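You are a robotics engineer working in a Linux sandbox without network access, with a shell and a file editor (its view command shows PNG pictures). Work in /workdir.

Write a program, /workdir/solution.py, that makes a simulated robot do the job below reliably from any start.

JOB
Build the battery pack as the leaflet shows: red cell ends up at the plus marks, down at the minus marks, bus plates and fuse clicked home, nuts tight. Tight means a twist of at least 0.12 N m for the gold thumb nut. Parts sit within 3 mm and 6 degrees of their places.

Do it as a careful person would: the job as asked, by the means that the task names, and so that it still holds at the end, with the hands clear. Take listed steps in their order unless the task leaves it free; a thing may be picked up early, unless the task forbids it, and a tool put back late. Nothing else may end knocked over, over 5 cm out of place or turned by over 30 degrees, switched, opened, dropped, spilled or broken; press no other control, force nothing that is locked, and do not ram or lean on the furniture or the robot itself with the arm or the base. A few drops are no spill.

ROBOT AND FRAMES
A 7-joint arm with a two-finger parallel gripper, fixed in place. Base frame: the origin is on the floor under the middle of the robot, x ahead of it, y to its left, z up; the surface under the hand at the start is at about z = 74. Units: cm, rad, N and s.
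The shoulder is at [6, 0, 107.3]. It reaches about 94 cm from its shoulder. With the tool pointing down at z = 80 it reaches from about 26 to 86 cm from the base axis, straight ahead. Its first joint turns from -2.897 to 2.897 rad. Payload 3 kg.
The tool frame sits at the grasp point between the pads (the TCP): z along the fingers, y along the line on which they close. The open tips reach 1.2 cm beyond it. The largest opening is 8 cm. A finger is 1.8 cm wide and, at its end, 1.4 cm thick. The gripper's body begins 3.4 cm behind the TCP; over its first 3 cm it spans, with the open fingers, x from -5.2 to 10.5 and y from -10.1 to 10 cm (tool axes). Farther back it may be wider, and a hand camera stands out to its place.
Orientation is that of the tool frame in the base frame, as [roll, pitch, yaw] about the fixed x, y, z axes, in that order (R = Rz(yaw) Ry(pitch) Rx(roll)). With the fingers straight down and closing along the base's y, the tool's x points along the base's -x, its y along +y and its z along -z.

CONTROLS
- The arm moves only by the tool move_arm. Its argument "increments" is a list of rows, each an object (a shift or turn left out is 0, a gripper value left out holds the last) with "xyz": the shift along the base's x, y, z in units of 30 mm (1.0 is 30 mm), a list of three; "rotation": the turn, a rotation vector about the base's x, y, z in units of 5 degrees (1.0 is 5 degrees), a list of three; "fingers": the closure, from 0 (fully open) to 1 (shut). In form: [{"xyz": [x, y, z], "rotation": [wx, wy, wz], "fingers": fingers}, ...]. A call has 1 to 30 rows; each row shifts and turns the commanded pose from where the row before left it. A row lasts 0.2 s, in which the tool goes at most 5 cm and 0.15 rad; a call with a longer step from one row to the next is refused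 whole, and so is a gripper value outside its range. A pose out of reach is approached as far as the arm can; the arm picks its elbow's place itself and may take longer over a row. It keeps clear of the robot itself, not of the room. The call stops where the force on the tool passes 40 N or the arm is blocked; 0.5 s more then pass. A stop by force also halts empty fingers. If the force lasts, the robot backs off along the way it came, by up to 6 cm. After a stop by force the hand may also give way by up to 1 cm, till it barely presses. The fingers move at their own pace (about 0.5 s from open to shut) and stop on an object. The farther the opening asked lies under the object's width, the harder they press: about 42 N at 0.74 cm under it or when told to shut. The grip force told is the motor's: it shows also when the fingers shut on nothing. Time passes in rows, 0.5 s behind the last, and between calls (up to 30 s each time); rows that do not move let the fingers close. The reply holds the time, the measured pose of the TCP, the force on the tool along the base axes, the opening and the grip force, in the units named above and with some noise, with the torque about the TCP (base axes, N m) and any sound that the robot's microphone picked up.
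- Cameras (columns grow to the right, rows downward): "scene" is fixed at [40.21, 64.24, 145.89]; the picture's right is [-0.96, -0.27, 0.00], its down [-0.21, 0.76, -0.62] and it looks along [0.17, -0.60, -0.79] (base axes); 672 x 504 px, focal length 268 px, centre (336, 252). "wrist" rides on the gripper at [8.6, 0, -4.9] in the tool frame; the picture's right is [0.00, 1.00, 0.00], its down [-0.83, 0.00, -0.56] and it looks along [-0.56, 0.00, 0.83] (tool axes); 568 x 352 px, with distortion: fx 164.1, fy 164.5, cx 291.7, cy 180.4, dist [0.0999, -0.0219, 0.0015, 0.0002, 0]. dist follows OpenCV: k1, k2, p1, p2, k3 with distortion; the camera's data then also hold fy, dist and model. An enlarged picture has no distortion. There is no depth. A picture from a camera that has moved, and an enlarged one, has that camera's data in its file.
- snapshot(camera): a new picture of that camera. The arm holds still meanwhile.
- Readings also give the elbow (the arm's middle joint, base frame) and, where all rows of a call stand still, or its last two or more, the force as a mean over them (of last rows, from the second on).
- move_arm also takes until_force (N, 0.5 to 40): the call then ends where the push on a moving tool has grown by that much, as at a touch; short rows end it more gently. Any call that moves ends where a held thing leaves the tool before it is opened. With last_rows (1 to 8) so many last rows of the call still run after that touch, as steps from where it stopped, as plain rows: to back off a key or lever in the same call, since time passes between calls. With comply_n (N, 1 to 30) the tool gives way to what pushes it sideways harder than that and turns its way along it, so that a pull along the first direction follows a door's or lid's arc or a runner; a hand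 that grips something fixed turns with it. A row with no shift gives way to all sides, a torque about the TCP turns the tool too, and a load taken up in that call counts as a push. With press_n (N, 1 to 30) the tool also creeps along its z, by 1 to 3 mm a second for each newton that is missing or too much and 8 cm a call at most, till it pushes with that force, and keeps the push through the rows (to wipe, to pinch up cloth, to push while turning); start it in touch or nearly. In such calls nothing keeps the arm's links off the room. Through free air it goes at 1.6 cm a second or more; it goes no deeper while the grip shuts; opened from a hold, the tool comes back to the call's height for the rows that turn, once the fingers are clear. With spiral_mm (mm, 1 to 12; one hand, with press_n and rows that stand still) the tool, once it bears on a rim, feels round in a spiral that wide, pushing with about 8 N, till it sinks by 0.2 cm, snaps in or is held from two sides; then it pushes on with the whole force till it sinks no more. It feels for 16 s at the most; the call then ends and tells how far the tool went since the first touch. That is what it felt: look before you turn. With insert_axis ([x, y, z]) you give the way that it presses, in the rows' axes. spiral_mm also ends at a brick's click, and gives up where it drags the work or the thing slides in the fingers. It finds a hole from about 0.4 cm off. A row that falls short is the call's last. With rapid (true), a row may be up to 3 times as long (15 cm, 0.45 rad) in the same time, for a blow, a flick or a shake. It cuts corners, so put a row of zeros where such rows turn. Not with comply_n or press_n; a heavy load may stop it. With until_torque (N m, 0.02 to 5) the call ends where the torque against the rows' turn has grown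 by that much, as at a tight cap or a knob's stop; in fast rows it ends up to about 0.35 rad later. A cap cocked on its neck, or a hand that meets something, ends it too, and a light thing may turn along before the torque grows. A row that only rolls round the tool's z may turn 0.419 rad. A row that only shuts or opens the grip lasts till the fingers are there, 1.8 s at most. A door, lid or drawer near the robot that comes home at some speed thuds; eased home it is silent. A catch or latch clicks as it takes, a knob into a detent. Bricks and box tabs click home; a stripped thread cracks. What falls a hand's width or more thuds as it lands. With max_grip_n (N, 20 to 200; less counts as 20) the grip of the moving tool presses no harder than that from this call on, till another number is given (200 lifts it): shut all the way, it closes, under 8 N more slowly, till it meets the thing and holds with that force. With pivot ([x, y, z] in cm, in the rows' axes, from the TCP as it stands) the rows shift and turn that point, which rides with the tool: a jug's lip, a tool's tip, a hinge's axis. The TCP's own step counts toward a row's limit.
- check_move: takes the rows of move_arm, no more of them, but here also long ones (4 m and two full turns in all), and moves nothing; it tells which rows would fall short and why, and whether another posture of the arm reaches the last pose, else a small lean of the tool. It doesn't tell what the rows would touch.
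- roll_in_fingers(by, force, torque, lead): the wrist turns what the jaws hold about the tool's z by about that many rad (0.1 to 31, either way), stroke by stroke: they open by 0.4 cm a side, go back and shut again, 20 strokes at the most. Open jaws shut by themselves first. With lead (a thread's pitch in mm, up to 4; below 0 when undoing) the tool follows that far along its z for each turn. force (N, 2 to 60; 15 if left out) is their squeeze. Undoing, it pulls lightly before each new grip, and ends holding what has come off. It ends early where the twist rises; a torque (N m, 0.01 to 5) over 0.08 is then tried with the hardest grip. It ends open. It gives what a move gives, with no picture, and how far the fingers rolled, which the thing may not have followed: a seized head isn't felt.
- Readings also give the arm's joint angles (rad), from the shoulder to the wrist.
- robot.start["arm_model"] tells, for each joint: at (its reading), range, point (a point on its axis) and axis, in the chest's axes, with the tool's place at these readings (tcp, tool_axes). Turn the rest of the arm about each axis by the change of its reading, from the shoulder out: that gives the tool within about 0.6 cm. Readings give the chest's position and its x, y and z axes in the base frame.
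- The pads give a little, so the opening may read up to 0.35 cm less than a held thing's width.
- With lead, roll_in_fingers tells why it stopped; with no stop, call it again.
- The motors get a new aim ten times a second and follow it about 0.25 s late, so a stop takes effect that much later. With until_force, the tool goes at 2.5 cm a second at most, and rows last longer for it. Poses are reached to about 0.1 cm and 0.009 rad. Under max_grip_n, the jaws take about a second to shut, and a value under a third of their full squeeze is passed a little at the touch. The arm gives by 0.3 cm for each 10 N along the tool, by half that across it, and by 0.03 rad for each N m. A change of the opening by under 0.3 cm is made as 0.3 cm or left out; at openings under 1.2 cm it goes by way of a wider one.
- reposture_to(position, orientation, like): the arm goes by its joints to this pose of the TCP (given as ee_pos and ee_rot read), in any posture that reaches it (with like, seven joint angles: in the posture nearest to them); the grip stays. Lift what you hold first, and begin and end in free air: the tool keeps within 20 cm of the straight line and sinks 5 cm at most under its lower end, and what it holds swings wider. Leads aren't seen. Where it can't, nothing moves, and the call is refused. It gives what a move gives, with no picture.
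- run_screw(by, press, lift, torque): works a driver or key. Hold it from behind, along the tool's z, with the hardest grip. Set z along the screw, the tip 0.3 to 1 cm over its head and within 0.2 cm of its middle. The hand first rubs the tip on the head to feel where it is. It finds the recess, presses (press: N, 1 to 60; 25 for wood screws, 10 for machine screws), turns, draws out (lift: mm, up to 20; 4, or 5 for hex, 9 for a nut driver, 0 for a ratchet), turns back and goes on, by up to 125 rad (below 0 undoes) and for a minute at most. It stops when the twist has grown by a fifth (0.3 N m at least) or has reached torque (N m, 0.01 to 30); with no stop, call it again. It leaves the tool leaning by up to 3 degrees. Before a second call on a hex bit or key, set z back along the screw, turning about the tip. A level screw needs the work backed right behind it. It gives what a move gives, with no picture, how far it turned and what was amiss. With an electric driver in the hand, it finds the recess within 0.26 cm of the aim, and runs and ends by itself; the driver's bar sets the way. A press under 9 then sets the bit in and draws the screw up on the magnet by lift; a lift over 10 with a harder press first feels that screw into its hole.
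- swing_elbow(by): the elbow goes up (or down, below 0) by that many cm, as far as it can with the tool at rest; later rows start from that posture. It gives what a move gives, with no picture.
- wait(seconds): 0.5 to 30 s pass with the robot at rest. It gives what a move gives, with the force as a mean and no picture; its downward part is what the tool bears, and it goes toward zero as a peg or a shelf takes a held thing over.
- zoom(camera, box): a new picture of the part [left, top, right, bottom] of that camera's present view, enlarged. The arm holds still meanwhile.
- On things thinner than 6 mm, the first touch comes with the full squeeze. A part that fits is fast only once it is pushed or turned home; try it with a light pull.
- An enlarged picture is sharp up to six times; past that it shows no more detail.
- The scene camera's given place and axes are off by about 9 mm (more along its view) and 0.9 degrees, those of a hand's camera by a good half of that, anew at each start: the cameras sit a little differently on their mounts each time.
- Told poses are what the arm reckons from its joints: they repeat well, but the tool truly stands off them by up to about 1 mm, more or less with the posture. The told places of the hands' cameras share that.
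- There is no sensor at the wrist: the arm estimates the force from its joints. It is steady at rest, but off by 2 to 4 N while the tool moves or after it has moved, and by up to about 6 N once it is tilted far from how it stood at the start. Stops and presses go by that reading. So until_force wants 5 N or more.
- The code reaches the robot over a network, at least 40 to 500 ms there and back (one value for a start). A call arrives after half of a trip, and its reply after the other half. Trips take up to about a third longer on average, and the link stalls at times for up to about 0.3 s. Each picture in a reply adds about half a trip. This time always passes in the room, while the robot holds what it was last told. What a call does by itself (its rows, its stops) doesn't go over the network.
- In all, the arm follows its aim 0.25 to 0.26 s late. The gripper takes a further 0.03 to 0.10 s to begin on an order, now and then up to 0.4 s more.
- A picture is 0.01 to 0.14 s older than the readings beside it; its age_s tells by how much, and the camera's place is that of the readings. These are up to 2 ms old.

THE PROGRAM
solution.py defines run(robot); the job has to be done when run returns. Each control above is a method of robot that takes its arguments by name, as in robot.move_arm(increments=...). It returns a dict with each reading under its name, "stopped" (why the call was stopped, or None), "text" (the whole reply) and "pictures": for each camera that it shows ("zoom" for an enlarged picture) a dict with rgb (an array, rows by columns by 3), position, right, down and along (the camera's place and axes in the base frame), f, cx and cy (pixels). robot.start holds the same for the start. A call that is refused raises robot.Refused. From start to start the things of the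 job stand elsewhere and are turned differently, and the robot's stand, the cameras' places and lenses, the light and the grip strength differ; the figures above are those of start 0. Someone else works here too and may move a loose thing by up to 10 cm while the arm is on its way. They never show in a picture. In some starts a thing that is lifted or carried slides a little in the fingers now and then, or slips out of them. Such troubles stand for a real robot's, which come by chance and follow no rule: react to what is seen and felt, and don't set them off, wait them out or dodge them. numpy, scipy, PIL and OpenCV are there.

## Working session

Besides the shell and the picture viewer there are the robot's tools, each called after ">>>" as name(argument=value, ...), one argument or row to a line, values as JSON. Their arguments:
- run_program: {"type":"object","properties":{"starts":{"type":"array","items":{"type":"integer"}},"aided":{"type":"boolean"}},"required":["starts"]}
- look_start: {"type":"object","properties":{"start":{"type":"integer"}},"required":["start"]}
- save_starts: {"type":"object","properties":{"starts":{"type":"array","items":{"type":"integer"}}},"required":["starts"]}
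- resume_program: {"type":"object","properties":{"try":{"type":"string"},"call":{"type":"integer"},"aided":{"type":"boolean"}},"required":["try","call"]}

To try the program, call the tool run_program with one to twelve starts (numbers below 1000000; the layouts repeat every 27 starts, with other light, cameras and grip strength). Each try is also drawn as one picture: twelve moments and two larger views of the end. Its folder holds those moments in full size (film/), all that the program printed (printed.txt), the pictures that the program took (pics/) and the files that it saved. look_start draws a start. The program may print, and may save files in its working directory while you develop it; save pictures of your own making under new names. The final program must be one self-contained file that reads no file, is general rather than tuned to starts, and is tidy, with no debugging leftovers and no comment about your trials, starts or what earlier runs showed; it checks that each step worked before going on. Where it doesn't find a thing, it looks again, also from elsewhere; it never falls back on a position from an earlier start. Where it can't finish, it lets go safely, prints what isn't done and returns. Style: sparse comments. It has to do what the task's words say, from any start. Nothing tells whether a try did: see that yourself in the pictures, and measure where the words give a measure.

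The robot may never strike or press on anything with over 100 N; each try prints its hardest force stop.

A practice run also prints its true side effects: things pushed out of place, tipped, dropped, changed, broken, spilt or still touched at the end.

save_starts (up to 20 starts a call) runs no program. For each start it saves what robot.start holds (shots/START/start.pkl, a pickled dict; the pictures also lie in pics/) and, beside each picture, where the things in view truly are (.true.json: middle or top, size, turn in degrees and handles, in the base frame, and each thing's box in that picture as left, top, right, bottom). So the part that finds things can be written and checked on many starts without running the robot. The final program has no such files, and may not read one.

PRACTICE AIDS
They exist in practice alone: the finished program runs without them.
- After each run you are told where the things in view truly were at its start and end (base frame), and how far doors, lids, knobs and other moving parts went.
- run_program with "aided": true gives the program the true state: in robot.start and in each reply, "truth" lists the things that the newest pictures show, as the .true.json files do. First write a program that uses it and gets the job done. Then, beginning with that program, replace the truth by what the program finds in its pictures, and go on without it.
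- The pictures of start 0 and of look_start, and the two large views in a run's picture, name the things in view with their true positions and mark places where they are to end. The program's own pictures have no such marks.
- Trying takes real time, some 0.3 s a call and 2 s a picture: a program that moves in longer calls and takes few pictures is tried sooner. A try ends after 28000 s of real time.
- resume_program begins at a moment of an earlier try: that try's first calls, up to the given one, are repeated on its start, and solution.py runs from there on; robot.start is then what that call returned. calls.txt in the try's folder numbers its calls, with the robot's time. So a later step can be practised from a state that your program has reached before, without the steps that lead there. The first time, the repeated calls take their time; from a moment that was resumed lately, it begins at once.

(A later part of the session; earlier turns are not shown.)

```bash
cd /workdir && cat src/d_plan.py src/e_arm.py
```

```text
# ---------------------------------------------------------------- the hand and its room

DOWN = spin(y=PI)
TIP = 1.22
SHOULDER = np.array([6.0, 0.0, 107.3])
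CAMERA = np.array([[0, -0.8275, -0.5615, 8.6], [1, 0, 0, 0], [0, -0.5615, 0.8275, -4.9], [0, 0, 0, 1]])


def side_profile(xz, hy):
    return Solid([(x, s * hy, z) for x, z in xz for s in (-1, 1)])


def skin(solid, step):
    """Points all over a solid's surface."""
    points = []
    for a, b, c in solid.corners[ConvexHull(solid.corners).simplices]:
        n = int(2 * max(norm(b - a), norm(c - a), norm(c - b)) / step) + 2
        i, j = np.triu_indices(n)
        points.append(a + np.outer(i, b - a) / (n - 1) + np.outer(n - 1 - j, c - a) / (n - 1))
    points = np.vstack([solid.corners, *points])
    return points[np.unique((points / step).round(), axis=0, return_index=True)[1]]


FINGER = [Solid(np.vstack([level(rect(0, 0.7, 0.89, 0.7), TIP), level(rect(0, 0.77, 0.92, 0.77), -0.8)])),
          Solid(np.vstack([level(rect(0, 1.05, 0.92, 0.5), -0.8), level(rect(0, 2.1, 1.1, 0.7), -3.4)]))]
FINGER_SKIN = np.vstack([skin(FINGER[0], 0.25), skin(FINGER[1], 0.4)])
BODY_SKIN = np.vstack([
    skin(prism(rect(0, 0, 2.3, 10.2), -10.5, -3.4), 0.8),
    skin(prism(rect(-3.7, 0, 1.5, 1.9), -10.5, -4.6), 0.6),
    skin(side_profile([(7, -5.2), (9.3, -4.5), (10.9, -6.2), (9.5, -9), (7, -8)], 1.8), 0.6),
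    skin(side_profile([(7.5, -7), (9.5, -9), (4, -13.5), (2, -10.5)], 1.0), 0.8),
    skin(prism(ring(0, 0, 7), -32, -10.5), 2.0)])
FOREARM_SKIN = np.vstack([
    skin(Solid([(x, y, z) for x, z in ring(0, 0, 5.8) for y in (-6, 13)]), 1.5),
    skin(Solid(np.vstack([level(rect(0, 9, 5, 4), 0), level(ring(0, 0, 7), -24), level(ring(0, 0, 7), -38)])), 2.0)])


def fingers(T, opening):
    solids = [Solid((s.corners + (0, opening / 2, 0)) * (1, side, 1)) for s in FINGER for side in (-1, 1)]
    return Thing(Shape("fingers", solids, [], []), T)


def tool(xyz, yaw, lean=0.0):
    """Fingers down, closing square to yaw; a positive lean raises the camera's side."""
    return pose(xyz, (0, 0, yaw)) @ spin(y=lean) @ DOWN


def to_polar(T):
    """Radius, azimuth, height, wrist turn and tilt vector: a pose in terms that blend well."""
    x, y, z = T[:3, 3] - SHOULDER * (1, 1, 0)
    azimuth = np.arctan2(y, x)
    T = spin(z=-azimuth) @ T
    lean = unit(np.cross(-UP, T[:3, 2])) * np.arccos(np.clip(-T[2, 2], -1, 1))
    turn = heading((pose(turn=-lean) @ T @ DOWN)[:2, 0])
    return np.array([np.hypot(x, y), azimuth, z, (turn + 0.75 * PI) % (2 * PI) - 0.75 * PI, *lean[:2]])


def from_polar(p):
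    radius, azimuth, z, turn, *lean = p
    return shift(*SHOULDER[:2]) @ spin(z=azimuth) @ pose((radius, 0, z), (*lean, 0)) @ spin(z=turn) @ DOWN


def posture(T):
    """With the elbow up: the wrist's frame, its distance from the shoulder, its bend and its turn."""
    z = T[:3, 2]
    flange = T[:3, 3] - 20.7 * z - SHOULDER
    plain = offset = unit(np.cross(z, (-flange[1], flange[0], 0)))
    for _ in range(3):
        centre = flange - 8.8 * offset
        stretch = norm(centre)
        slope = np.arcsin(centre[2] / stretch) - np.arccos(min((stretch + 476 / stretch) / 78.6, 1)) - 0.21
        forearm = np.r_[unit(centre[:2]) * np.cos(slope), np.sin(slope)]
        offset = unit(forearm - (forearm @ z) * z) * np.sign(forearm @ plain)
    hinge = np.cross(offset, z)
    W = np.vstack([np.c_[np.cross(hinge, forearm), hinge, forearm, SHOULDER + centre], (0, 0, 0, 1)])
    turn = (np.arctan2(-hinge @ T[:3, 0], -offset @ T[:3, 0]) + 0.75 * PI) % (2 * PI) - 0.75 * PI
    return W, stretch, np.arctan2(forearm @ plain, forearm @ z), turn


def strain(T):
    """The cost of a pose for the arm; infinite where it is out of reach."""
    _, stretch, bend, turn = posture(T)
    lean = np.arccos(np.clip(-T[2, 2], -1, 1))
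    if not (24 < stretch < 71.6 and -1.9 < turn < 3.6 and bend > -0.7 and lean < 1.4 and apart(T, shift(*SHOULDER)) > 28):
        return np.inf
    reach = 0.35 * max(stretch - 67, 0) + 10 * max(stretch - 70.5, 0)
    return reach + 0.12 * abs(turn - 0.5) + 1.5 * lean + 4 * max(0.35 - bend, 0)


def arm_skin(T):
    return np.vstack([place(T, BODY_SKIN), place(posture(T)[0], FOREARM_SKIN)])


class Room:
    """A height map of what stands on the bench."""
    CELL_SIZE, HALF = 0.125, 480
    MARGINS, COSTS = (0.12, 0.3, 0.6, 1.2), (2.5, 1.0, 0.3, 0.0)

    def __init__(self, centre, things):
        self.bench = centre[2]
        self.origin = centre[:2] - self.HALF * self.CELL_SIZE
        height = np.zeros((2 * self.HALF,) * 2, np.float32)
        for thing in things:
            for solid in thing.shape.solids:
                corners = place(thing.T, solid.corners)
                lo, hi = self.index(corners[:, :2].min(0)), self.index(corners[:, :2].max(0)) + 1
                planes = solid.planes @ inv(thing.T)
                x, y = (self.origin[k] + np.arange(lo[k], hi[k]) * self.CELL_SIZE for k in (0, 1))
                top = np.full((len(x), len(y)), corners[:, 2].max())
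                for a, b, c, d in planes[planes[:, 2] > 0.1]:
                    top = np.minimum(top, -(a * x[:, None] + b * y + d) / c)
                mask = np.zeros(top.shape, np.uint8)
                cv2.fillConvexPoly(mask, cv2.convexHull((self.index(corners[:, :2]) - lo)[:, ::-1].astype(np.int32)), 1)
                patch = height[lo[0]:hi[0], lo[1]:hi[1]]
                np.maximum(patch, top * mask, out=patch, casting="unsafe")
        self.maps = []
        for margin in self.MARGINS:
            size = 2 * round(margin / self.CELL_SIZE) + 1
            self.maps.append(cv2.dilate(height, cv2.getStructuringElement(cv2.MORPH_ELLIPSE, (size, size))))

    def index(self, xy):
        return np.clip(((xy - self.origin) / self.CELL_SIZE).round().astype(int), 0, 2 * self.HALF - 1)

    def grade(self, points):
        """How many of the margins the points keep."""
        i, j = self.index(points[:, :2]).T
        for k, (margin, height) in enumerate(zip(self.MARGINS, self.maps)):
            if (points[:, 2] < height[i, j] + min(margin, 0.6) * 0.6).any():
                return k
        return len(self.MARGINS)

    def cost(self, T, width, opening):
        """The cost of the hand at a pose, its fingers going from one opening to another."""
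        total = strain(T)
        if total == np.inf:
            return total
        tips = place(T, np.vstack([(FINGER_SKIN + (0, w / 2, 0)) * (1, s, 1) for w in {width, opening} for s in (-1, 1)]))
        grade = self.grade(tips)
        if grade == 0 or tips[:, 2].min() < self.bench:
            return np.inf
        body = arm_skin(T)
        body_grade = self.grade(body)
        if body_grade < 2 or body[:, 2].min() < self.bench + 0.45:
            return np.inf
        return total + self.COSTS[grade - 1] * 0.6 + self.COSTS[body_grade - 1] * 1.5

    def route(self, start, goal, opening, load):
        """Poses up, across and down that keep the hand and its load clear; None without a way."""
        a, b = to_polar(start), to_polar(goal)
        points = np.vstack([load] + [(FINGER_SKIN + (0, opening / 2, 0)) * (1, s, 1) for s in (-1, 1)])
        turn = norm((b - a)[3:]) + abs((b - a)[1])
        count = int(apart(start, goal) + 10 * turn) + 2
        lowest = self.bench + (8.6 if apart(start, goal) > 3 or turn > 0.25 else 0)
        for z in max(a[2], b[2]) + np.array([0, 1, 2, 3, 4.5, 6, 8, 10, 12, 15, 18, 22, 28]):
            across = [from_polar(np.r_[p[:2], z, p[3:]]) for p in np.linspace(a, b, count)]
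            swept = (np.vstack([place(T, points), arm_skin(T)]) for T in across)
            if all(P[:, 2].min() > lowest and self.grade(P) == len(self.MARGINS) for P in swept):
                return [start, *across, goal]
        return None


@dataclass(eq=False)
class Grasp:
    T: np.ndarray
    width: float
    span: float             # its width where the jaws meet it askew
    opening: float
    held: np.ndarray        # the thing in the tool's frame
    cost: float


def holds(thing):
    """Where a thing can be pinched: centre, yaw, width, height of the tips, cost."""
    T, shape = thing.T, thing.shape
    foot, top = thing.corners[:, 2].min(), thing.corners[:, 2].max()
    along, axis = heading(T[:2, 0]), heading(T[:2, 2])
    all_round = np.arange(0, PI, PI / 12)
    if shape is CELL and standing(thing):
        return [(thing.middle, yaw, 2.08, top - depth, cost) for yaw in all_round for depth, cost in ((2.5, 0), (1.6, 0.6))]
    if shape is CELL:
        centres = [(place(T, (0, 0, s)), s) for s in (-2.6, -1.9, -1, 0, 1, 1.9, 2.6)]
        across = [(c, axis, 2.08, c[2] - 0.88 + up, 0.1 * abs(s) + 2 * up) for c, s in centres for up in (0, 0.4)]
        return across + [(thing.middle, axis + PI / 2, 7.0, foot + up, 4 + up) for up in (0.3, 0.7)]
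    if shape is NUT and standing(thing):
        return [(thing.middle, yaw, 1.64, foot + up, up) for yaw in all_round for up in (0.15, 0.4)]
    if shape is NUT:
        return [(place(T, (0, 0, z)), axis, 1.64, foot + 0.12, 0.5 * z) for z in (0.7, 1.3)]
    if shape is PLATE:
        return [(thing.middle, along + k * PI / 2, 1.48, foot + up, up) for k in (0, 1) for up in (0.36, 0.6)]
    if shape is FUSE and standing(thing):
        return [(thing.middle, along + turn, width, foot + 2.0, cost) for turn, width, cost in ((PI / 2, 2.86, 0), (0, 0.86, 0.5))]
    if shape is FUSE:
        ways = [(1.35, axis, 2.86, 0), (1.7, axis, 2.86, 0.8), (0.4, axis + PI / 2, 3.3, 2 * ROUGH)]
        return [(place(T, (0, 0, z)), yaw, width, foot + up, cost + 4 * up)
                for z, yaw, width, cost in ways for up in (0.08, 0.32)]
    across = [(place(T, (x, 0, 0)), along, 5.27, foot + (0.45 if shape is LID else 0.2), 0.4 * abs(x))
              for x in (0, -1.5, 1.5, -3, 3, -4.2, 4.2)]
    if shape is LID:
        return across + [(place(T, (0.1, 0, 0)), along + PI / 2, 5.8, foot + 1.95, 1.5)]
    return across + [(thing.middle, along + PI / 2, 5.56, foot + 1.3, 4)]


PLAYS = (1.3, 0), (0.7, 0.5), (0.35, 1.5)       # how much wider than a part the fingers open, and the cost
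ROUGH = 9                                       # the cost of a grasp that will only do for moving a part aside


def grasps(thing, room):
    """The feasible grasps of a thing, best first."""
    leans = 0, -10, 10, -20, 20, -29, 30, 40, 47, 52
    # The jaws square up a flat-sided thing that they meet a little askew.
    skews = (0, -0.25, 0.25, -0.5, 0.5) if thing.shape in (PLATE, FUSE) else (0,) if thing.shape.fold == 0 else (0, -0.25, 0.25)
    found = []
    for (centre, yaw, width, tips, cost), side, lean in product(holds(thing), (0, PI), np.radians(leans)):
        z = tips + TIP * np.cos(lean) + 0.89 * abs(np.sin(lean))
        held = inv(tool((*centre[:2], z), yaw + side, lean)) @ thing.T
        for skew in skews:
            T = tool((*centre[:2], z), yaw + side + skew, lean)
            span = width * np.cos(skew) + 1.8 * abs(np.sin(skew)) + (width > 5) * abs(skew)
            costs = [(room.cost(T, width, span + play) + extra, span + play) for play, extra in PLAYS]
            total, opening = min(costs)
            if total < np.inf:
                rough = skew != 0 if thing.shape is FUSE else lean > 0.6 and standing(thing) and thing.shape is not CELL
                found.append(Grasp(T, width, span, min(opening, 8.0), held, total + cost + 8 * abs(skew) + ROUGH * rough))
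                if skew == 0:
                    break
    return sorted(found, key=lambda g: g.cost)


def turned(T, fold):
    """The poses that look alike for a thing of this symmetry."""
    count = fold or 24
    return [T @ spin(z=2 * PI * k / count) for k in range(count)]


RELEASE = 0.7


def landings(grasp, goals, room):
    """For goals (pose, cost) of a held thing: cost, pose of the tool and goal, best first."""
    found, back = [], inv(grasp.held)
    for goal, cost in goals:
        T = goal @ back
        if T[2, 2] < -0.4 and abs(T[2, 1]) < 0.14:
            found.append((cost + room.cost(T, grasp.width, grasp.width + RELEASE), T, goal))
    return sorted((f for f in found if f[0] < np.inf), key=lambda f: f[0])


def plans(choices, goals, room):
    """Pairs of grasp and landing, best first."""
    found, best = [], np.inf
    for grasp in choices:
        if grasp.cost > best + 1 or len(found) > 15:
            break
        for cost, T, goal in landings(grasp, goals, room)[:2]:
            found.append((grasp.cost + cost, grasp, T, goal))
            best = min(best, grasp.cost + cost)
    return sorted(found, key=lambda f: f[0])


# ---------------------------------------------------------------- the arm

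BENCH_Z = 74.0
HIGH = BENCH_Z + 34
PLAIN = -0.3, 0, 2.4, 0, 1.05, 0        # the joints after the first, with the elbow up and the fingers down


class Setback(Exception):
    """A step went wrong; it may be tried again after a fresh look."""


class Arm:
    def __init__(self, robot):
        self.robot = robot
        self.state = robot.start
        self.clicks = 0

    @property
    def T(self):
        return pose(self.state["ee_pos"], Rotation.from_euler("xyz", self.state["ee_rot"]).as_rotvec())

    @property
    def opening(self):
        return self.state["gripper_width"]

    def call(self, name, **arguments):
        self.state = getattr(self.robot, name)(**arguments)
        heard = [row for row in self.state["text"].splitlines() if row.startswith("heard")]
        self.clicks += any(word in row for row in heard for word in ("snap", "click"))
        stopped = self.state["stopped"] or ""
        DEBUG(name, self.state, arguments)
        if "left the tool" in stopped:
            raise Setback("the part left the fingers")
        return stopped

    @staticmethod
    def rows(poses):
        return [{"xyz": ((B - A)[:3, 3] / 3).tolist(), "rotation": (np.degrees(rotvec(B @ inv(A))) / 5).tolist()}
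                for A, B in zip(poses, poses[1:])]

    @staticmethod
    def paced(poses, step, ease):
        """The way through the poses in steps of a row's length, eased in and out."""
        moves = [(B[:3, 3] - A[:3, 3], rotvec(B @ inv(A))) for A, B in zip(poses, poses[1:])]
        run = np.r_[0, np.cumsum([max(norm(d) / step, norm(r) / 0.125, 1e-6) for d, r in moves])]
        sizes = np.ones(int(np.ceil(run[-1])))
        if ease and run[-1] > 0.5:
            sizes = np.r_[0.3, 0.6, sizes[1:], 0.6, 0.3]
        result = [poses[0]]
        for s in np.cumsum(sizes) / sizes.sum() * run[-1]:
            k = min(np.searchsorted(run, s, "right"), len(moves)) - 1
            share = (s - run[k]) / (run[k + 1] - run[k])
            T = pose(turn=share * moves[k][1]) @ poses[k]
            T[:3, 3] = poses[k][:3, 3] + share * moves[k][0]
            result.append(T)
        return result

    def follow(self, legs, step=3.5, **options):
        """Moves along each leg in turn. Returns why it stopped, if it did."""
        rows = [row for leg in legs for row in self.rows(self.paced(leg, step, not options))]
        size = int(np.ceil(len(rows) / np.ceil(len(rows) / 30)))
        for k in range(0, len(rows), size):
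            stopped = self.call("move_arm", increments=rows[k:k + size], **options)
            if stopped:
                return stopped
        return ""

    def go(self, T, step=3.5):
        if self.follow([[self.T, T]], step):
            raise Setback("the arm was stopped")

    def travel(self, route, step=3.5):
        if self.follow([route[:2], route[1:-1], route[-2:]], step):
            raise Setback("the arm was stopped")
        if norm((self.T - route[-1])[:3, 3]) > 1.5 or norm(rotvec(self.T @ inv(route[-1]))) > 0.08:
            raise Setback("the arm fell short")

    def reaches(self, route):
        poses = route[:1] + route[1:-1][::len(route) // 14 + 1] + route[-2:]
        return "would fall short" not in self.robot.check_move(increments=self.rows(poses))

    def straighten(self):
        """Brings the arm back to its plain posture, high over the bench."""
        self.follow([[self.T, shift(z=max(HIGH - self.T[2, 3], 0.1)) @ self.T]])
        azimuth = to_polar(self.T)[1]
        T = from_polar((45, azimuth, HIGH, 0, 0, 0))
        try:
            self.call("reposture_to", position=T[:3, 3].tolist(), like=[azimuth, *PLAIN],
                      orientation=Rotation.from_matrix(T[:3, :3]).as_euler("xyz").tolist())
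        except self.robot.Refused as refusal:
            print(refusal)

    @property
    def twisted(self):
        return abs(self.state["joint angles"][2]) > 0.7

    def settle(self, T, tolerance=0.04):
        for k in range(6):
            now = self.T
            off, turn = (T - now)[:3, 3], rotvec(T @ inv(now))
            if norm(off[:2]) < tolerance and abs(off[2]) < 0.2 and norm(turn) < 0.15 * tolerance:
                return
            gain = 1.0 if norm(off) > 0.3 else 0.75
            aim = pose(turn=gain * turn) @ now
            aim[:3, 3] = now[:3, 3] + gain * off
            self.go(aim, 1.5)

    def rise(self, distance, step=2.0):
        self.go(shift(z=distance) @ self.T, step)

    def lower(self, z, force=8, step=0.4):
        """Goes straight down to a height or till it touches; tells whether it touched."""
        now = self.T
        return bool(self.follow([[now, shift(z=z - now[2, 3]) @ now]], step, until_force=force))

    def descend(self, z):
        """Goes down to a height and tells whether it got there. The felt force can mislead, so it tries twice."""
        return any(not self.lower(z) or self.T[2, 3] < z + 0.35 for _ in range(2))

    def feel(self, force, reach):
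        """Presses down and feels round for a hole."""
        self.call("move_arm", increments=[{}] * 3, press_n=force, spiral_mm=reach, insert_axis=[0, 0, -1])

    def grip(self, opening):
        self.call("move_arm", increments=[{"fingers": float(np.clip(1 - opening / 8, 0, 1))}])

    def picture(self, box):
        return self.robot.zoom(camera="wrist", box=[int(b) for b in box])["pictures"]["zoom"]
```

```bash
cd /workdir && cat src/c_vision.py
```

```text
# ---------------------------------------------------------------- vision

# What the colour of a pixel (column) says for a probe of a model (row).
EVIDENCE = np.full((AROUND + 1, KNOWN + 1), -0.5)
EVIDENCE[:, WOOD] = -1.5
np.fill_diagonal(EVIDENCE, 1.0)
EVIDENCE[[GREY, BLACK], DIM] = EVIDENCE[[ORANGE, GOLD], PALE] = 0.8
EVIDENCE[GREY, [GREEN, RED]] = 0.0
EVIDENCE[AROUND] = -0.2
EVIDENCE[AROUND, WOOD] = 0.4
EVIDENCE[:, KNOWN] = 0.0

RANDOM = np.random.default_rng(0)


def chroma(rgb):
    log = np.log(cv2.GaussianBlur(rgb.astype(np.float32), (0, 0), 0.8) + 8)
    return np.dstack([log[..., 0] - log[..., 1], log[..., 1] - log[..., 2], log.max(2)])


def wood_colour(rgb):
    c = chroma(rgb).reshape(-1, 3)
    warm = (c[:, 0] > 0.03) & (c[:, 0] < 0.35) & (c[:, 1] > 0.17) & (c[:, 1] < 0.65) & (c[:, 2] > 4.6)
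    return np.median(c[warm], axis=0) if warm.mean() > 0.1 else None


def classify(rgb, wood):
    a, b, light = np.moveaxis(chroma(rgb) - wood, 2, 0)
    woody = (abs(a) < 0.1) & (abs(b) < 0.12)
    if woody.mean() > 0.1:
        light = light - np.median(light[woody])
    rules = [(b < -0.55, BLUE), ((a < -0.33) & (b > -0.3), GREEN), ((a > 0.25) & (b < 0.1), RED),
             (light < -1.05, BLACK), ((a < -0.15) & (b > -0.02) & (b < 0.25), GREEN), ((a > 0.14 + 0.13 * b) & (b >= 0.1), ORANGE),
             (b > 0.52, GOLD), ((b > 0.14) | (a > 0.13) & (b > 0), PALE),
             ((b < -0.13) & (light < -0.6), DIM), (rgb[..., 1] > 246, KNOWN), (b < -0.13, GREY)]
    return np.select(*zip(*rules), WOOD).astype(np.uint8)


class View:
    """An undistorted picture; mount is the camera's true pose in its told one."""

    def __init__(self, picture, wood, mount):
        rgb = picture["rgb"]
        axes = np.array([picture[k] for k in ("right", "down", "along")], float).T
        self.told = pose(picture["position"], Rotation.from_matrix(axes).as_rotvec())
        self.f, self.centre = picture["f"], np.array([picture["cx"], picture["cy"]])
        self.size = np.array(rgb.shape[1::-1])
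        self.image = cv2.GaussianBlur(np.sqrt(rgb.astype(np.float32) + 4) * 16, (0, 0), 0.8)
        self.remount(mount)
        self.wood = wood_colour(rgb)
        self.label = classify(rgb, wood)
        # Seen from straight above, level faces glare and lose their colour.
        u, v = np.meshgrid(*((np.arange(n) - c) / self.f for n, c in zip(self.size, self.centre)))
        rays = np.dstack([u, v, np.ones_like(u)])
        glare = rays @ -self.T[2, :3] > np.cos(0.2) * norm(rays, axis=2)
        self.label[glare & np.isin(self.label, (WOOD, GREY, DIM))] = KNOWN

    def remount(self, mount):
        self.T = self.told @ mount
        self.eye = self.T[:3, 3]

    def project(self, points):
        q = (points - self.eye) @ self.T[:3, :3]
        return q[..., :2] / np.maximum(q[..., 2:], 0.1) * self.f + self.centre

    def within(self, uv, border=0):
        return ((uv >= border) & (uv < self.size - 1 - border)).all(-1)

    def colours(self, points):
        uv = self.project(points)
        inside = self.within(uv)
        u, v = np.moveaxis(np.where(inside[..., None], uv + 0.5, 0).astype(int), -1, 0)
        return np.where(inside, self.label[v, u], KNOWN)

    def scale(self, point):
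        return self.f / max((point - self.eye) @ self.T[:3, 2], 1.0)

    def explain(self, thing, colours=None, margin=0.15):
        """Takes a thing's pixels (of the given colours, else all) out of further searches."""
        mask = np.zeros_like(self.label)
        for solid in thing.shape.solids:
            corners = place(thing.T, solid.corners)
            if ((corners - self.eye) @ self.T[:3, 2]).min() > 1:
                cv2.fillConvexPoly(mask, cv2.convexHull(self.project(corners).astype(np.int32)), 1)
        size = 2 * int(min(margin * self.scale(thing.middle), 8) + 1) + 1
        mask = cv2.dilate(mask, np.ones((size, size), np.uint8)) > 0
        self.label[mask if colours is None else mask & np.isin(self.label, [PALE, GREY, DIM, BLACK, *colours])] = KNOWN

    def edge_samples(self, thing, others):
        """The thing's edge samples that this view can see, in the thing's frame."""
        E = thing.shape.outline(place(inv(thing.T), self.eye))
        E = E[self.within(self.project(place(thing.T, E[:, :3])), 4)]
        points = place(thing.T, E[:, :3])
        return E[~hidden(points, self.eye, [thing], -0.045) & ~hidden(points, self.eye, others, 0.03)]

    def normals(self, T, E):
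        uv = self.project(place(T, E[:, :3]))
        along = self.project(place(T, E[:, :3] + 0.01 * E[:, 3:])) - uv
        along /= norm(along, axis=1, keepdims=True) + 1e-12
        return uv, along, np.c_[along[:, 1], -along[:, 0]]

    def match(self, T, E, reach):
        """The picture's edge next to each sample: place, normal, offset, and whether found."""
        uv, along, normal = self.normals(T, E)
        if not len(E):
            return uv, normal, np.zeros(0), np.zeros(0, bool)
        k = np.arange(-reach - 1, reach + 1.01, 0.5)
        profile = 0
        for side in (-1.5, 0, 1.5):
            at = (uv[:, None] + k[:, None] * normal[:, None] + side * along[:, None]).astype(np.float32)
            profile = profile + cv2.remap(self.image, at[..., 0], at[..., 1], cv2.INTER_LINEAR,
                                          borderMode=cv2.BORDER_REPLICATE) / 3
        slope = norm(profile[:, 2:] - profile[:, :-2], axis=2)
        before, here, after, k = slope[:, :-2], slope[:, 1:-1], slope[:, 2:], k[2:-2]
        merit = np.minimum(here, 25) * (here >= after) * (here > before) * np.exp(-(k / reach) ** 2)
        i = np.arange(len(E)), merit.argmax(1)
        offset = k[i[1]] + 0.25 * (before[i] - after[i]) / np.minimum(before[i] - 2 * here[i] + after[i], -1e-6)
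        found = (merit[i] > 0) & (here[i] > 3.5)
        return uv + offset[:, None] * normal, normal, offset, found


def joined(things, T):
    """One shape, in the frame T, for upright things that move together."""
    solids, edges, rods = [], [], []
    for thing in things:
        local = inv(T) @ thing.T
        solids += [Solid(place(local, s.corners)) for s in thing.shape.solids]
        edges += [np.c_[place(local, E[:, :3]), E[:, 3:] @ local[:3, :3].T] for E in thing.shape.edges]
        for x, y, r, z0, z1, n in thing.shape.rods:
            a, b = place(local, [(x, y, z0), (x, y, z1)])
            rods.append((a[0], a[1], r, a[2], b[2], n))
    return Shape("pack", solids, edges, [], rods)


def moved(T, frame, step):
    return frame @ pose(step[:3], step[3:]) @ inv(frame) @ T


def hunt(score, points, frame, spread, rounds=7, count=150):
    """The step, within the spread about the frame's axes, that gives the points their best score."""
    local = place(inv(frame), points)
    best, span = np.zeros((1, 6)), np.array(spread, float)
    for k in range(rounds):
        steps = best[RANDOM.integers(len(best), size=count)] + RANDOM.uniform(-1, 1, (count, 6)) * span * 0.55 ** k
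        steps = np.vstack([best, np.clip(steps, -1.3 * span, 1.3 * span)])
        turns = Rotation.from_rotvec(steps[:, 3:]).as_matrix()
        values = score(place(frame, local @ turns.transpose(0, 2, 1) + steps[:, None, :3]), steps)
        best = steps[np.argsort(-values)[:6]]
    return best[0]


def probes_of(thing):
    """Points of a thing with their colours, and a ring of bench around it."""
    points = np.vstack([place(thing.T, p) for _, p in thing.shape.probes])
    colours = np.concatenate([np.full(len(p), colour) for colour, p in thing.shape.probes])
    corners = thing.corners
    foot = corners[:, 2].min()
    if thing.shape is CELL:
        shown = points[:, 2] > foot + 1.7 if standing(thing) else colours != GREY
        points, colours = points[shown], colours[shown]
    padded = (corners[:, None, :2] + ring(0, 0, 0.4, 8)).reshape(-1, 2)
    rim = level(padded[ConvexHull(padded).vertices], foot)
    rim = np.vstack([rim, rim[:1]])
    run = np.r_[0, np.cumsum(norm(np.diff(rim, axis=0), axis=1))]
    at = np.linspace(0, run[-1], 0 if thing.shape is HOLDER else 24, endpoint=False)
    rim = np.column_stack([np.interp(at, run, c) for c in rim.T])
    return np.vstack([points, rim]), np.r_[colours, np.full(len(at), AROUND)]


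def colour_search(thing, views, spread):
    points, colours = probes_of(thing)
    frame = pose(thing.middle)
    step = hunt(lambda P, _: sum(EVIDENCE[colours, v.colours(P)].sum(1) for v in views), points, frame, spread)
    return Thing(thing.shape, moved(thing.T, frame, step))


def colour_merit(thing, views):
    """The evidence for a thing at its pose; 0 where the colours speak against it."""
    points, colours = probes_of(thing)
    says = np.array([EVIDENCE[colours, v.colours(points)] for v in views])
    body = says[:, colours != AROUND]
    hits, fresh = (body > 0).sum(), (body != 0).sum()
    if hits < 0.4 * body.shape[1] or hits < 0.5 * fresh or (body < -1).sum() > 0.25 * fresh:
        return 0.0
    for colour in {RED, ORANGE, BLACK} & set(colours):
        part = says[:, colours == colour]
        if (part > 0).sum() < 0.25 * (part != 0).sum():
            return 0.0
    rim = says[:, colours == AROUND]
    if thing.shape is not CELL and (rim < 0).sum() > 3 * (rim > 0).sum() + 0.3 * rim.size:
        return 0.0
    return max(says.sum() / np.sqrt(fresh * body.shape[1]), 0.0)


def hidden(points, eye, things, margin):
    result = np.zeros(len(points), bool)
    for thing in things:
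        back = inv(thing.T)
        local, local_eye = place(back, points), place(back, eye)
        for solid in thing.shape.solids:
            result |= solid.hides(local, local_eye, margin)
    return result


def colours_agree(thing, view, others):
    """Whether each of a thing's colours shows wherever the other things leave it in view."""
    for colour, points in thing.shape.probes:
        points = place(thing.T, points)
        says = EVIDENCE[colour, view.colours(points[~hidden(points, view.eye, others, 0.05)])]
        if (says != 0).sum() > 2 and (says > 0).sum() < 0.35 * (says != 0).sum():
            return False
    return True


def refine(thing, views, spread, others=(), frame=None, reaches=(6, 4, 3, 2)):
    """Fits a thing's edges to the views. Returns it and the share of its edges that agree."""
    frame = pose(thing.middle) if frame is None else frame
    spread = np.array(spread, float)
    free = spread > 0
    step = np.zeros(6)
    samples = [v.edge_samples(thing, others) for v in views]
    count = sum(map(len, samples))
    if count < 15:
        return thing, 0.0

    def misfit(x):
        step[free] = x
        T = moved(thing.T, frame, step)
        rows = [((v.project(place(T, E[:, :3])) - uv) * normal).sum(1)[found]
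                for v, E, (uv, normal, _, found) in zip(views, samples, matches)]
        return np.concatenate(rows + [0.3 * x / spread[free]] * max(1, count // 40))

    for reach in reaches:
        T = moved(thing.T, frame, step)
        matches = [v.match(T, E, reach) for v, E in zip(views, samples)]
        step[free] = least_squares(misfit, step[free], loss="cauchy", f_scale=0.25 * reach, max_nfev=12).x
    T = moved(thing.T, frame, step)
    matches = [v.match(T, E, 3) for v, E in zip(views, samples)]
    if thing.shape.fold == 0:
        T = T @ spin(z=-rotvec(inv(thing.T) @ T)[2])
    return Thing(thing.shape, T), sum((found & (abs(offset) < 1.6)).sum() for _, _, offset, found in matches) / count


def retried(fit, enough, frame, jitter, refit):
    """A fit (thing, support), bettered from guesses round it for as long as it is poor."""
    for _ in range(8):
        if fit[1] < enough:
            guess = Thing(fit[0].shape, moved(fit[0].T, frame, RANDOM.uniform(-1, 1, 6) * jitter))
            fit = max(fit, refit(guess), key=support_of)
    return fit


def support_of(fit):
    return fit[1]


def floor_under(spot, things):
    """How much the base plate of the tray or the jig raises the bench at a spot."""
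    for thing in things:
        if thing.shape in (TRAY, JIG) and (abs(place(inv(thing.T), spot))[:2] < thing.shape.corners.max(0)[:2]).all():
            return 0.4
    return 0.0


def candidates(shape, views, grid, most, known=(), shut=None):
    """Poses on the bench that the colours suggest for a shape, each with the views that show it."""
    spacing = norm(grid[0, 1] - grid[0, 0])
    found = [(Thing(FUSE, t.T @ shift(z=1.5)), views) for t in known if t.shape is STAND and shape is FUSE]
    for rest in shape.rests:
        points, colours = probes_of(Thing(shape, rest))
        points = points[colours == shape.colours[0]]
        upright = shape.fold == 0 and abs(rest[2, 2]) > 0.5
        votes = 0
        for z in np.percentile(points[:, 2], (15, 50, 85)):
            seen = np.array([v.colours(grid + z * UP) for v in views])
            hits = (EVIDENCE[shape.colours[0], seen] > 0).sum(0) - upright * (seen == WOOD).sum(0)
            votes = votes + np.maximum(hits, 0) / np.maximum((seen != KNOWN).sum(0), 1) / 3
        if shut is not None:
            votes[shut] = 0
        widths = 0.35 * np.ptp(points[:, :2], axis=0).min(), 1.5 * shape.radius
        votes = np.subtract(*(cv2.GaussianBlur(votes, (0, 0), w / spacing) for w in widths))
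        for _ in range(most):
            peak = np.unravel_index(votes.argmax(), votes.shape)
            if votes[peak] < 0.1:
                break
            spot = grid[peak]
            votes[norm(grid - spot, axis=2) < (1.6 if upright else 0.8 * shape.radius + 0.4)] = 0
            near = [v for v in views if v.within(v.project(spot + 2 * UP), -0.5 * shape.radius * v.scale(spot))]
            turns = 1 if upright else 4 // (shape.fold if shape.fold and rest[2, 2] > 0.5 else 1)
            slack = 0.8 if upright else 0.4 + 0.35 * shape.radius
            for k in range(turns if near else 0):
                start = Thing(shape, pose(spot + floor_under(spot, known) * UP, (0, 0, k * PI / 2)) @ rest)
                found.append((colour_search(start, near, (slack, slack, 0, 0, 0, 0 if upright else PI / 4)), near))
    return found


def fit_resting(thing, views, others):
    """Fits a thing as lying flat or, where several views clearly say so, as propped on something."""
    flat = refine(thing, views, resting_spread(thing), others)
    if len(views) < 2 or flat[1] > 0.93:
        return flat
    propped = max((refine(guess, views, resting_spread(thing, True), others, reaches=reaches)
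                   for guess, reaches in ((flat[0], (6, 4, 3, 2)), (thing, (12, 9, 6, 4, 3, 2)))), key=support_of)
    return propped if propped[1] > flat[1] + 0.08 else flat


def detect(counts, views, grids, known, shut=None):
    """Up to the given number of each shape, best first; their pixels are then explained."""
    pool = []
    for (shape, count), grid in product(counts.items(), grids):
        for thing, near in candidates(shape, views, grid, 2 * count + 4, known, shut) if count else ():
            if colour_merit(thing, near) > 0 and all(norm(t.middle - thing.middle) > 1.2 for t in known if t.shape is shape):
                thing, support = fit_resting(thing, near, known)
                pool.append((thing, near, support))
    things = []
    while True:
        pool = [(thing, near, support) for thing, near, support in pool if support > 0.4
                and sum(t.shape is thing.shape for t in things) < counts[thing.shape]
                and all(norm(t.middle - thing.middle) > 1.5 for t in things)]
        merits = [colour_merit(thing, near) * support ** 2 for thing, near, support in pool]
        if max(merits, default=0) < 0.04:
            break
        thing, near, _ = pool.pop(int(np.argmax(merits)))
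        things.append(thing)
        for v in near:
            v.explain(thing, thing.shape.colours)
    left = {shape: count - sum(t.shape is shape for t in things) for shape, count in counts.items()}
    return things and things + detect(left, views, grids, known + things, shut)


def backdrop(views, grid, ahead):
    """Where on the grid something large (the leaflet) stands behind the work."""
    spacing = norm(grid[0, 1] - grid[0, 0])
    seen = np.array([v.colours(grid) for v in views])
    unseen = (seen == KNOWN).all(0)
    covered = ~unseen & ~(seen == WOOD).any(0)
    disc = cv2.getStructuringElement(cv2.MORPH_ELLIPSE, (2 * int(1.7 / spacing) + 1,) * 2)
    count, blobs = cv2.connectedComponents(cv2.morphologyEx(covered.astype(np.uint8), cv2.MORPH_OPEN, disc))
    depth = grid @ ahead
    beyond = cv2.dilate((unseen | (depth > depth.max() - 1)).astype(np.uint8), disc) > 0
    result = []
    for k in range(1, count):
        blob = blobs == k
        pale = (seen[:, blob] == GREY).any(0).sum() * spacing ** 2
        if pale > 25 and (blob & beyond).any() and depth[blob].min() > np.median(depth):
            result.append(blob)
    return result


def standing(thing):
    return abs(thing.T[2, 2]) > 0.8


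def resting_spread(thing, propped=False):
    """How far a thing at rest may be off its assumed pose."""
    round_ = thing.shape.fold == 0 and standing(thing)
    return 1, 1, 0.15 * propped, 0.05 * propped, 0.05 * propped, 0 if round_ else 0.3


def bench_grid(frame, xs, ys, spacing):
    x, y = np.meshgrid(np.arange(*xs, spacing), np.arange(*ys, spacing))
    return place(frame, np.dstack([x, y, 0 * x]))


def find_holder(view, bench):
    grid = bench_grid(shift(*view.eye[:2], bench), (-60, 60), (-60, 60), 0.5)
    rough = [thing for thing, _ in candidates(HOLDER, [view], grid, 6) if colour_merit(thing, [view]) > 0]
    fits = [refine(thing, [view], (1, 1, 1, 0, 0, 0.3)) for thing in rough]
    holder, support = max(fits, key=support_of, default=(None, 0))
    if support < 0.7:
        return None
    holder.T[2, 3] = bench
    return holder


def plus_columns(holder, views):
    """For each column of the holder, the share of its marks that shows red."""
    shares = []
    for x in COLUMNS:
        seen = []
        for v, y in product(views, (-2.69, 2.69)):
            if place(inv(holder.T), v.eye)[1] / y > 2:
                seen.append(v.colours(place(holder.T, np.insert(lattice(0.7, 0.7, 7, 7) + (x, 2.8), 1, y, axis=1))))
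        shares.append(np.mean(np.array(seen) == RED) if seen else 0.0)
    return np.array(shares)


def calibrate(holder, views):
    """The camera's mount and the poses of holder and jig, from views all round them."""
    matched = []
    for v in views:
        rough = colour_search(holder, [v], (2, 2, 1, 0, 0, 0.15))
        fitted, support = refine(rough, [v], (1, 1, 1, 0.01, 0.01, 0.1), reaches=(9, 7, 5, 4, 3, 2))
        if support > 0.45:
            E = v.edge_samples(fitted, [])
            matched.append((v, 0, E, v.match(fitted.T, E, 2)))
    views = [m[0] for m in matched]
    if len(views) < 3:
        return None

    def unpack(x):
        mount = pose(x[:3], x[3:6])
        for v in views:
            v.remount(mount)
        return [Thing(shape, holder.T @ pose((*p[:2], 0), (0, 0, p[2])))
                for shape, p in ((HOLDER, x[6:9]), (JIG, x[6:9] + x[9:]))], mount

    def misfit(x):
        things, _ = unpack(x)
        rows = [((v.project(place(things[k].T, E[:, :3])) - uv) * normal).sum(1)[found]
                for v, k, E, (uv, normal, _, found) in matched]
        return np.concatenate(rows + [x[9:], 50 * x[3:6]])

    x = np.zeros(12)
    for scale, reach in ((10, 4), (1, 4), (0.6, 3), (0.4, 2), (0.4, 2)):
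        x = least_squares(misfit, x, loss="cauchy", f_scale=scale, x_scale="jac", max_nfev=25).x
        things, mount = unpack(x)
        matched = []
        for v, k in product(views, (0, 1)):
            E = v.edge_samples(things[k], things[:k])
            matched.append((v, k, E, v.match(things[k].T, E, reach)))
    if np.median(abs(misfit(x))) > 0.6:
        return None
    return mount, *things
```

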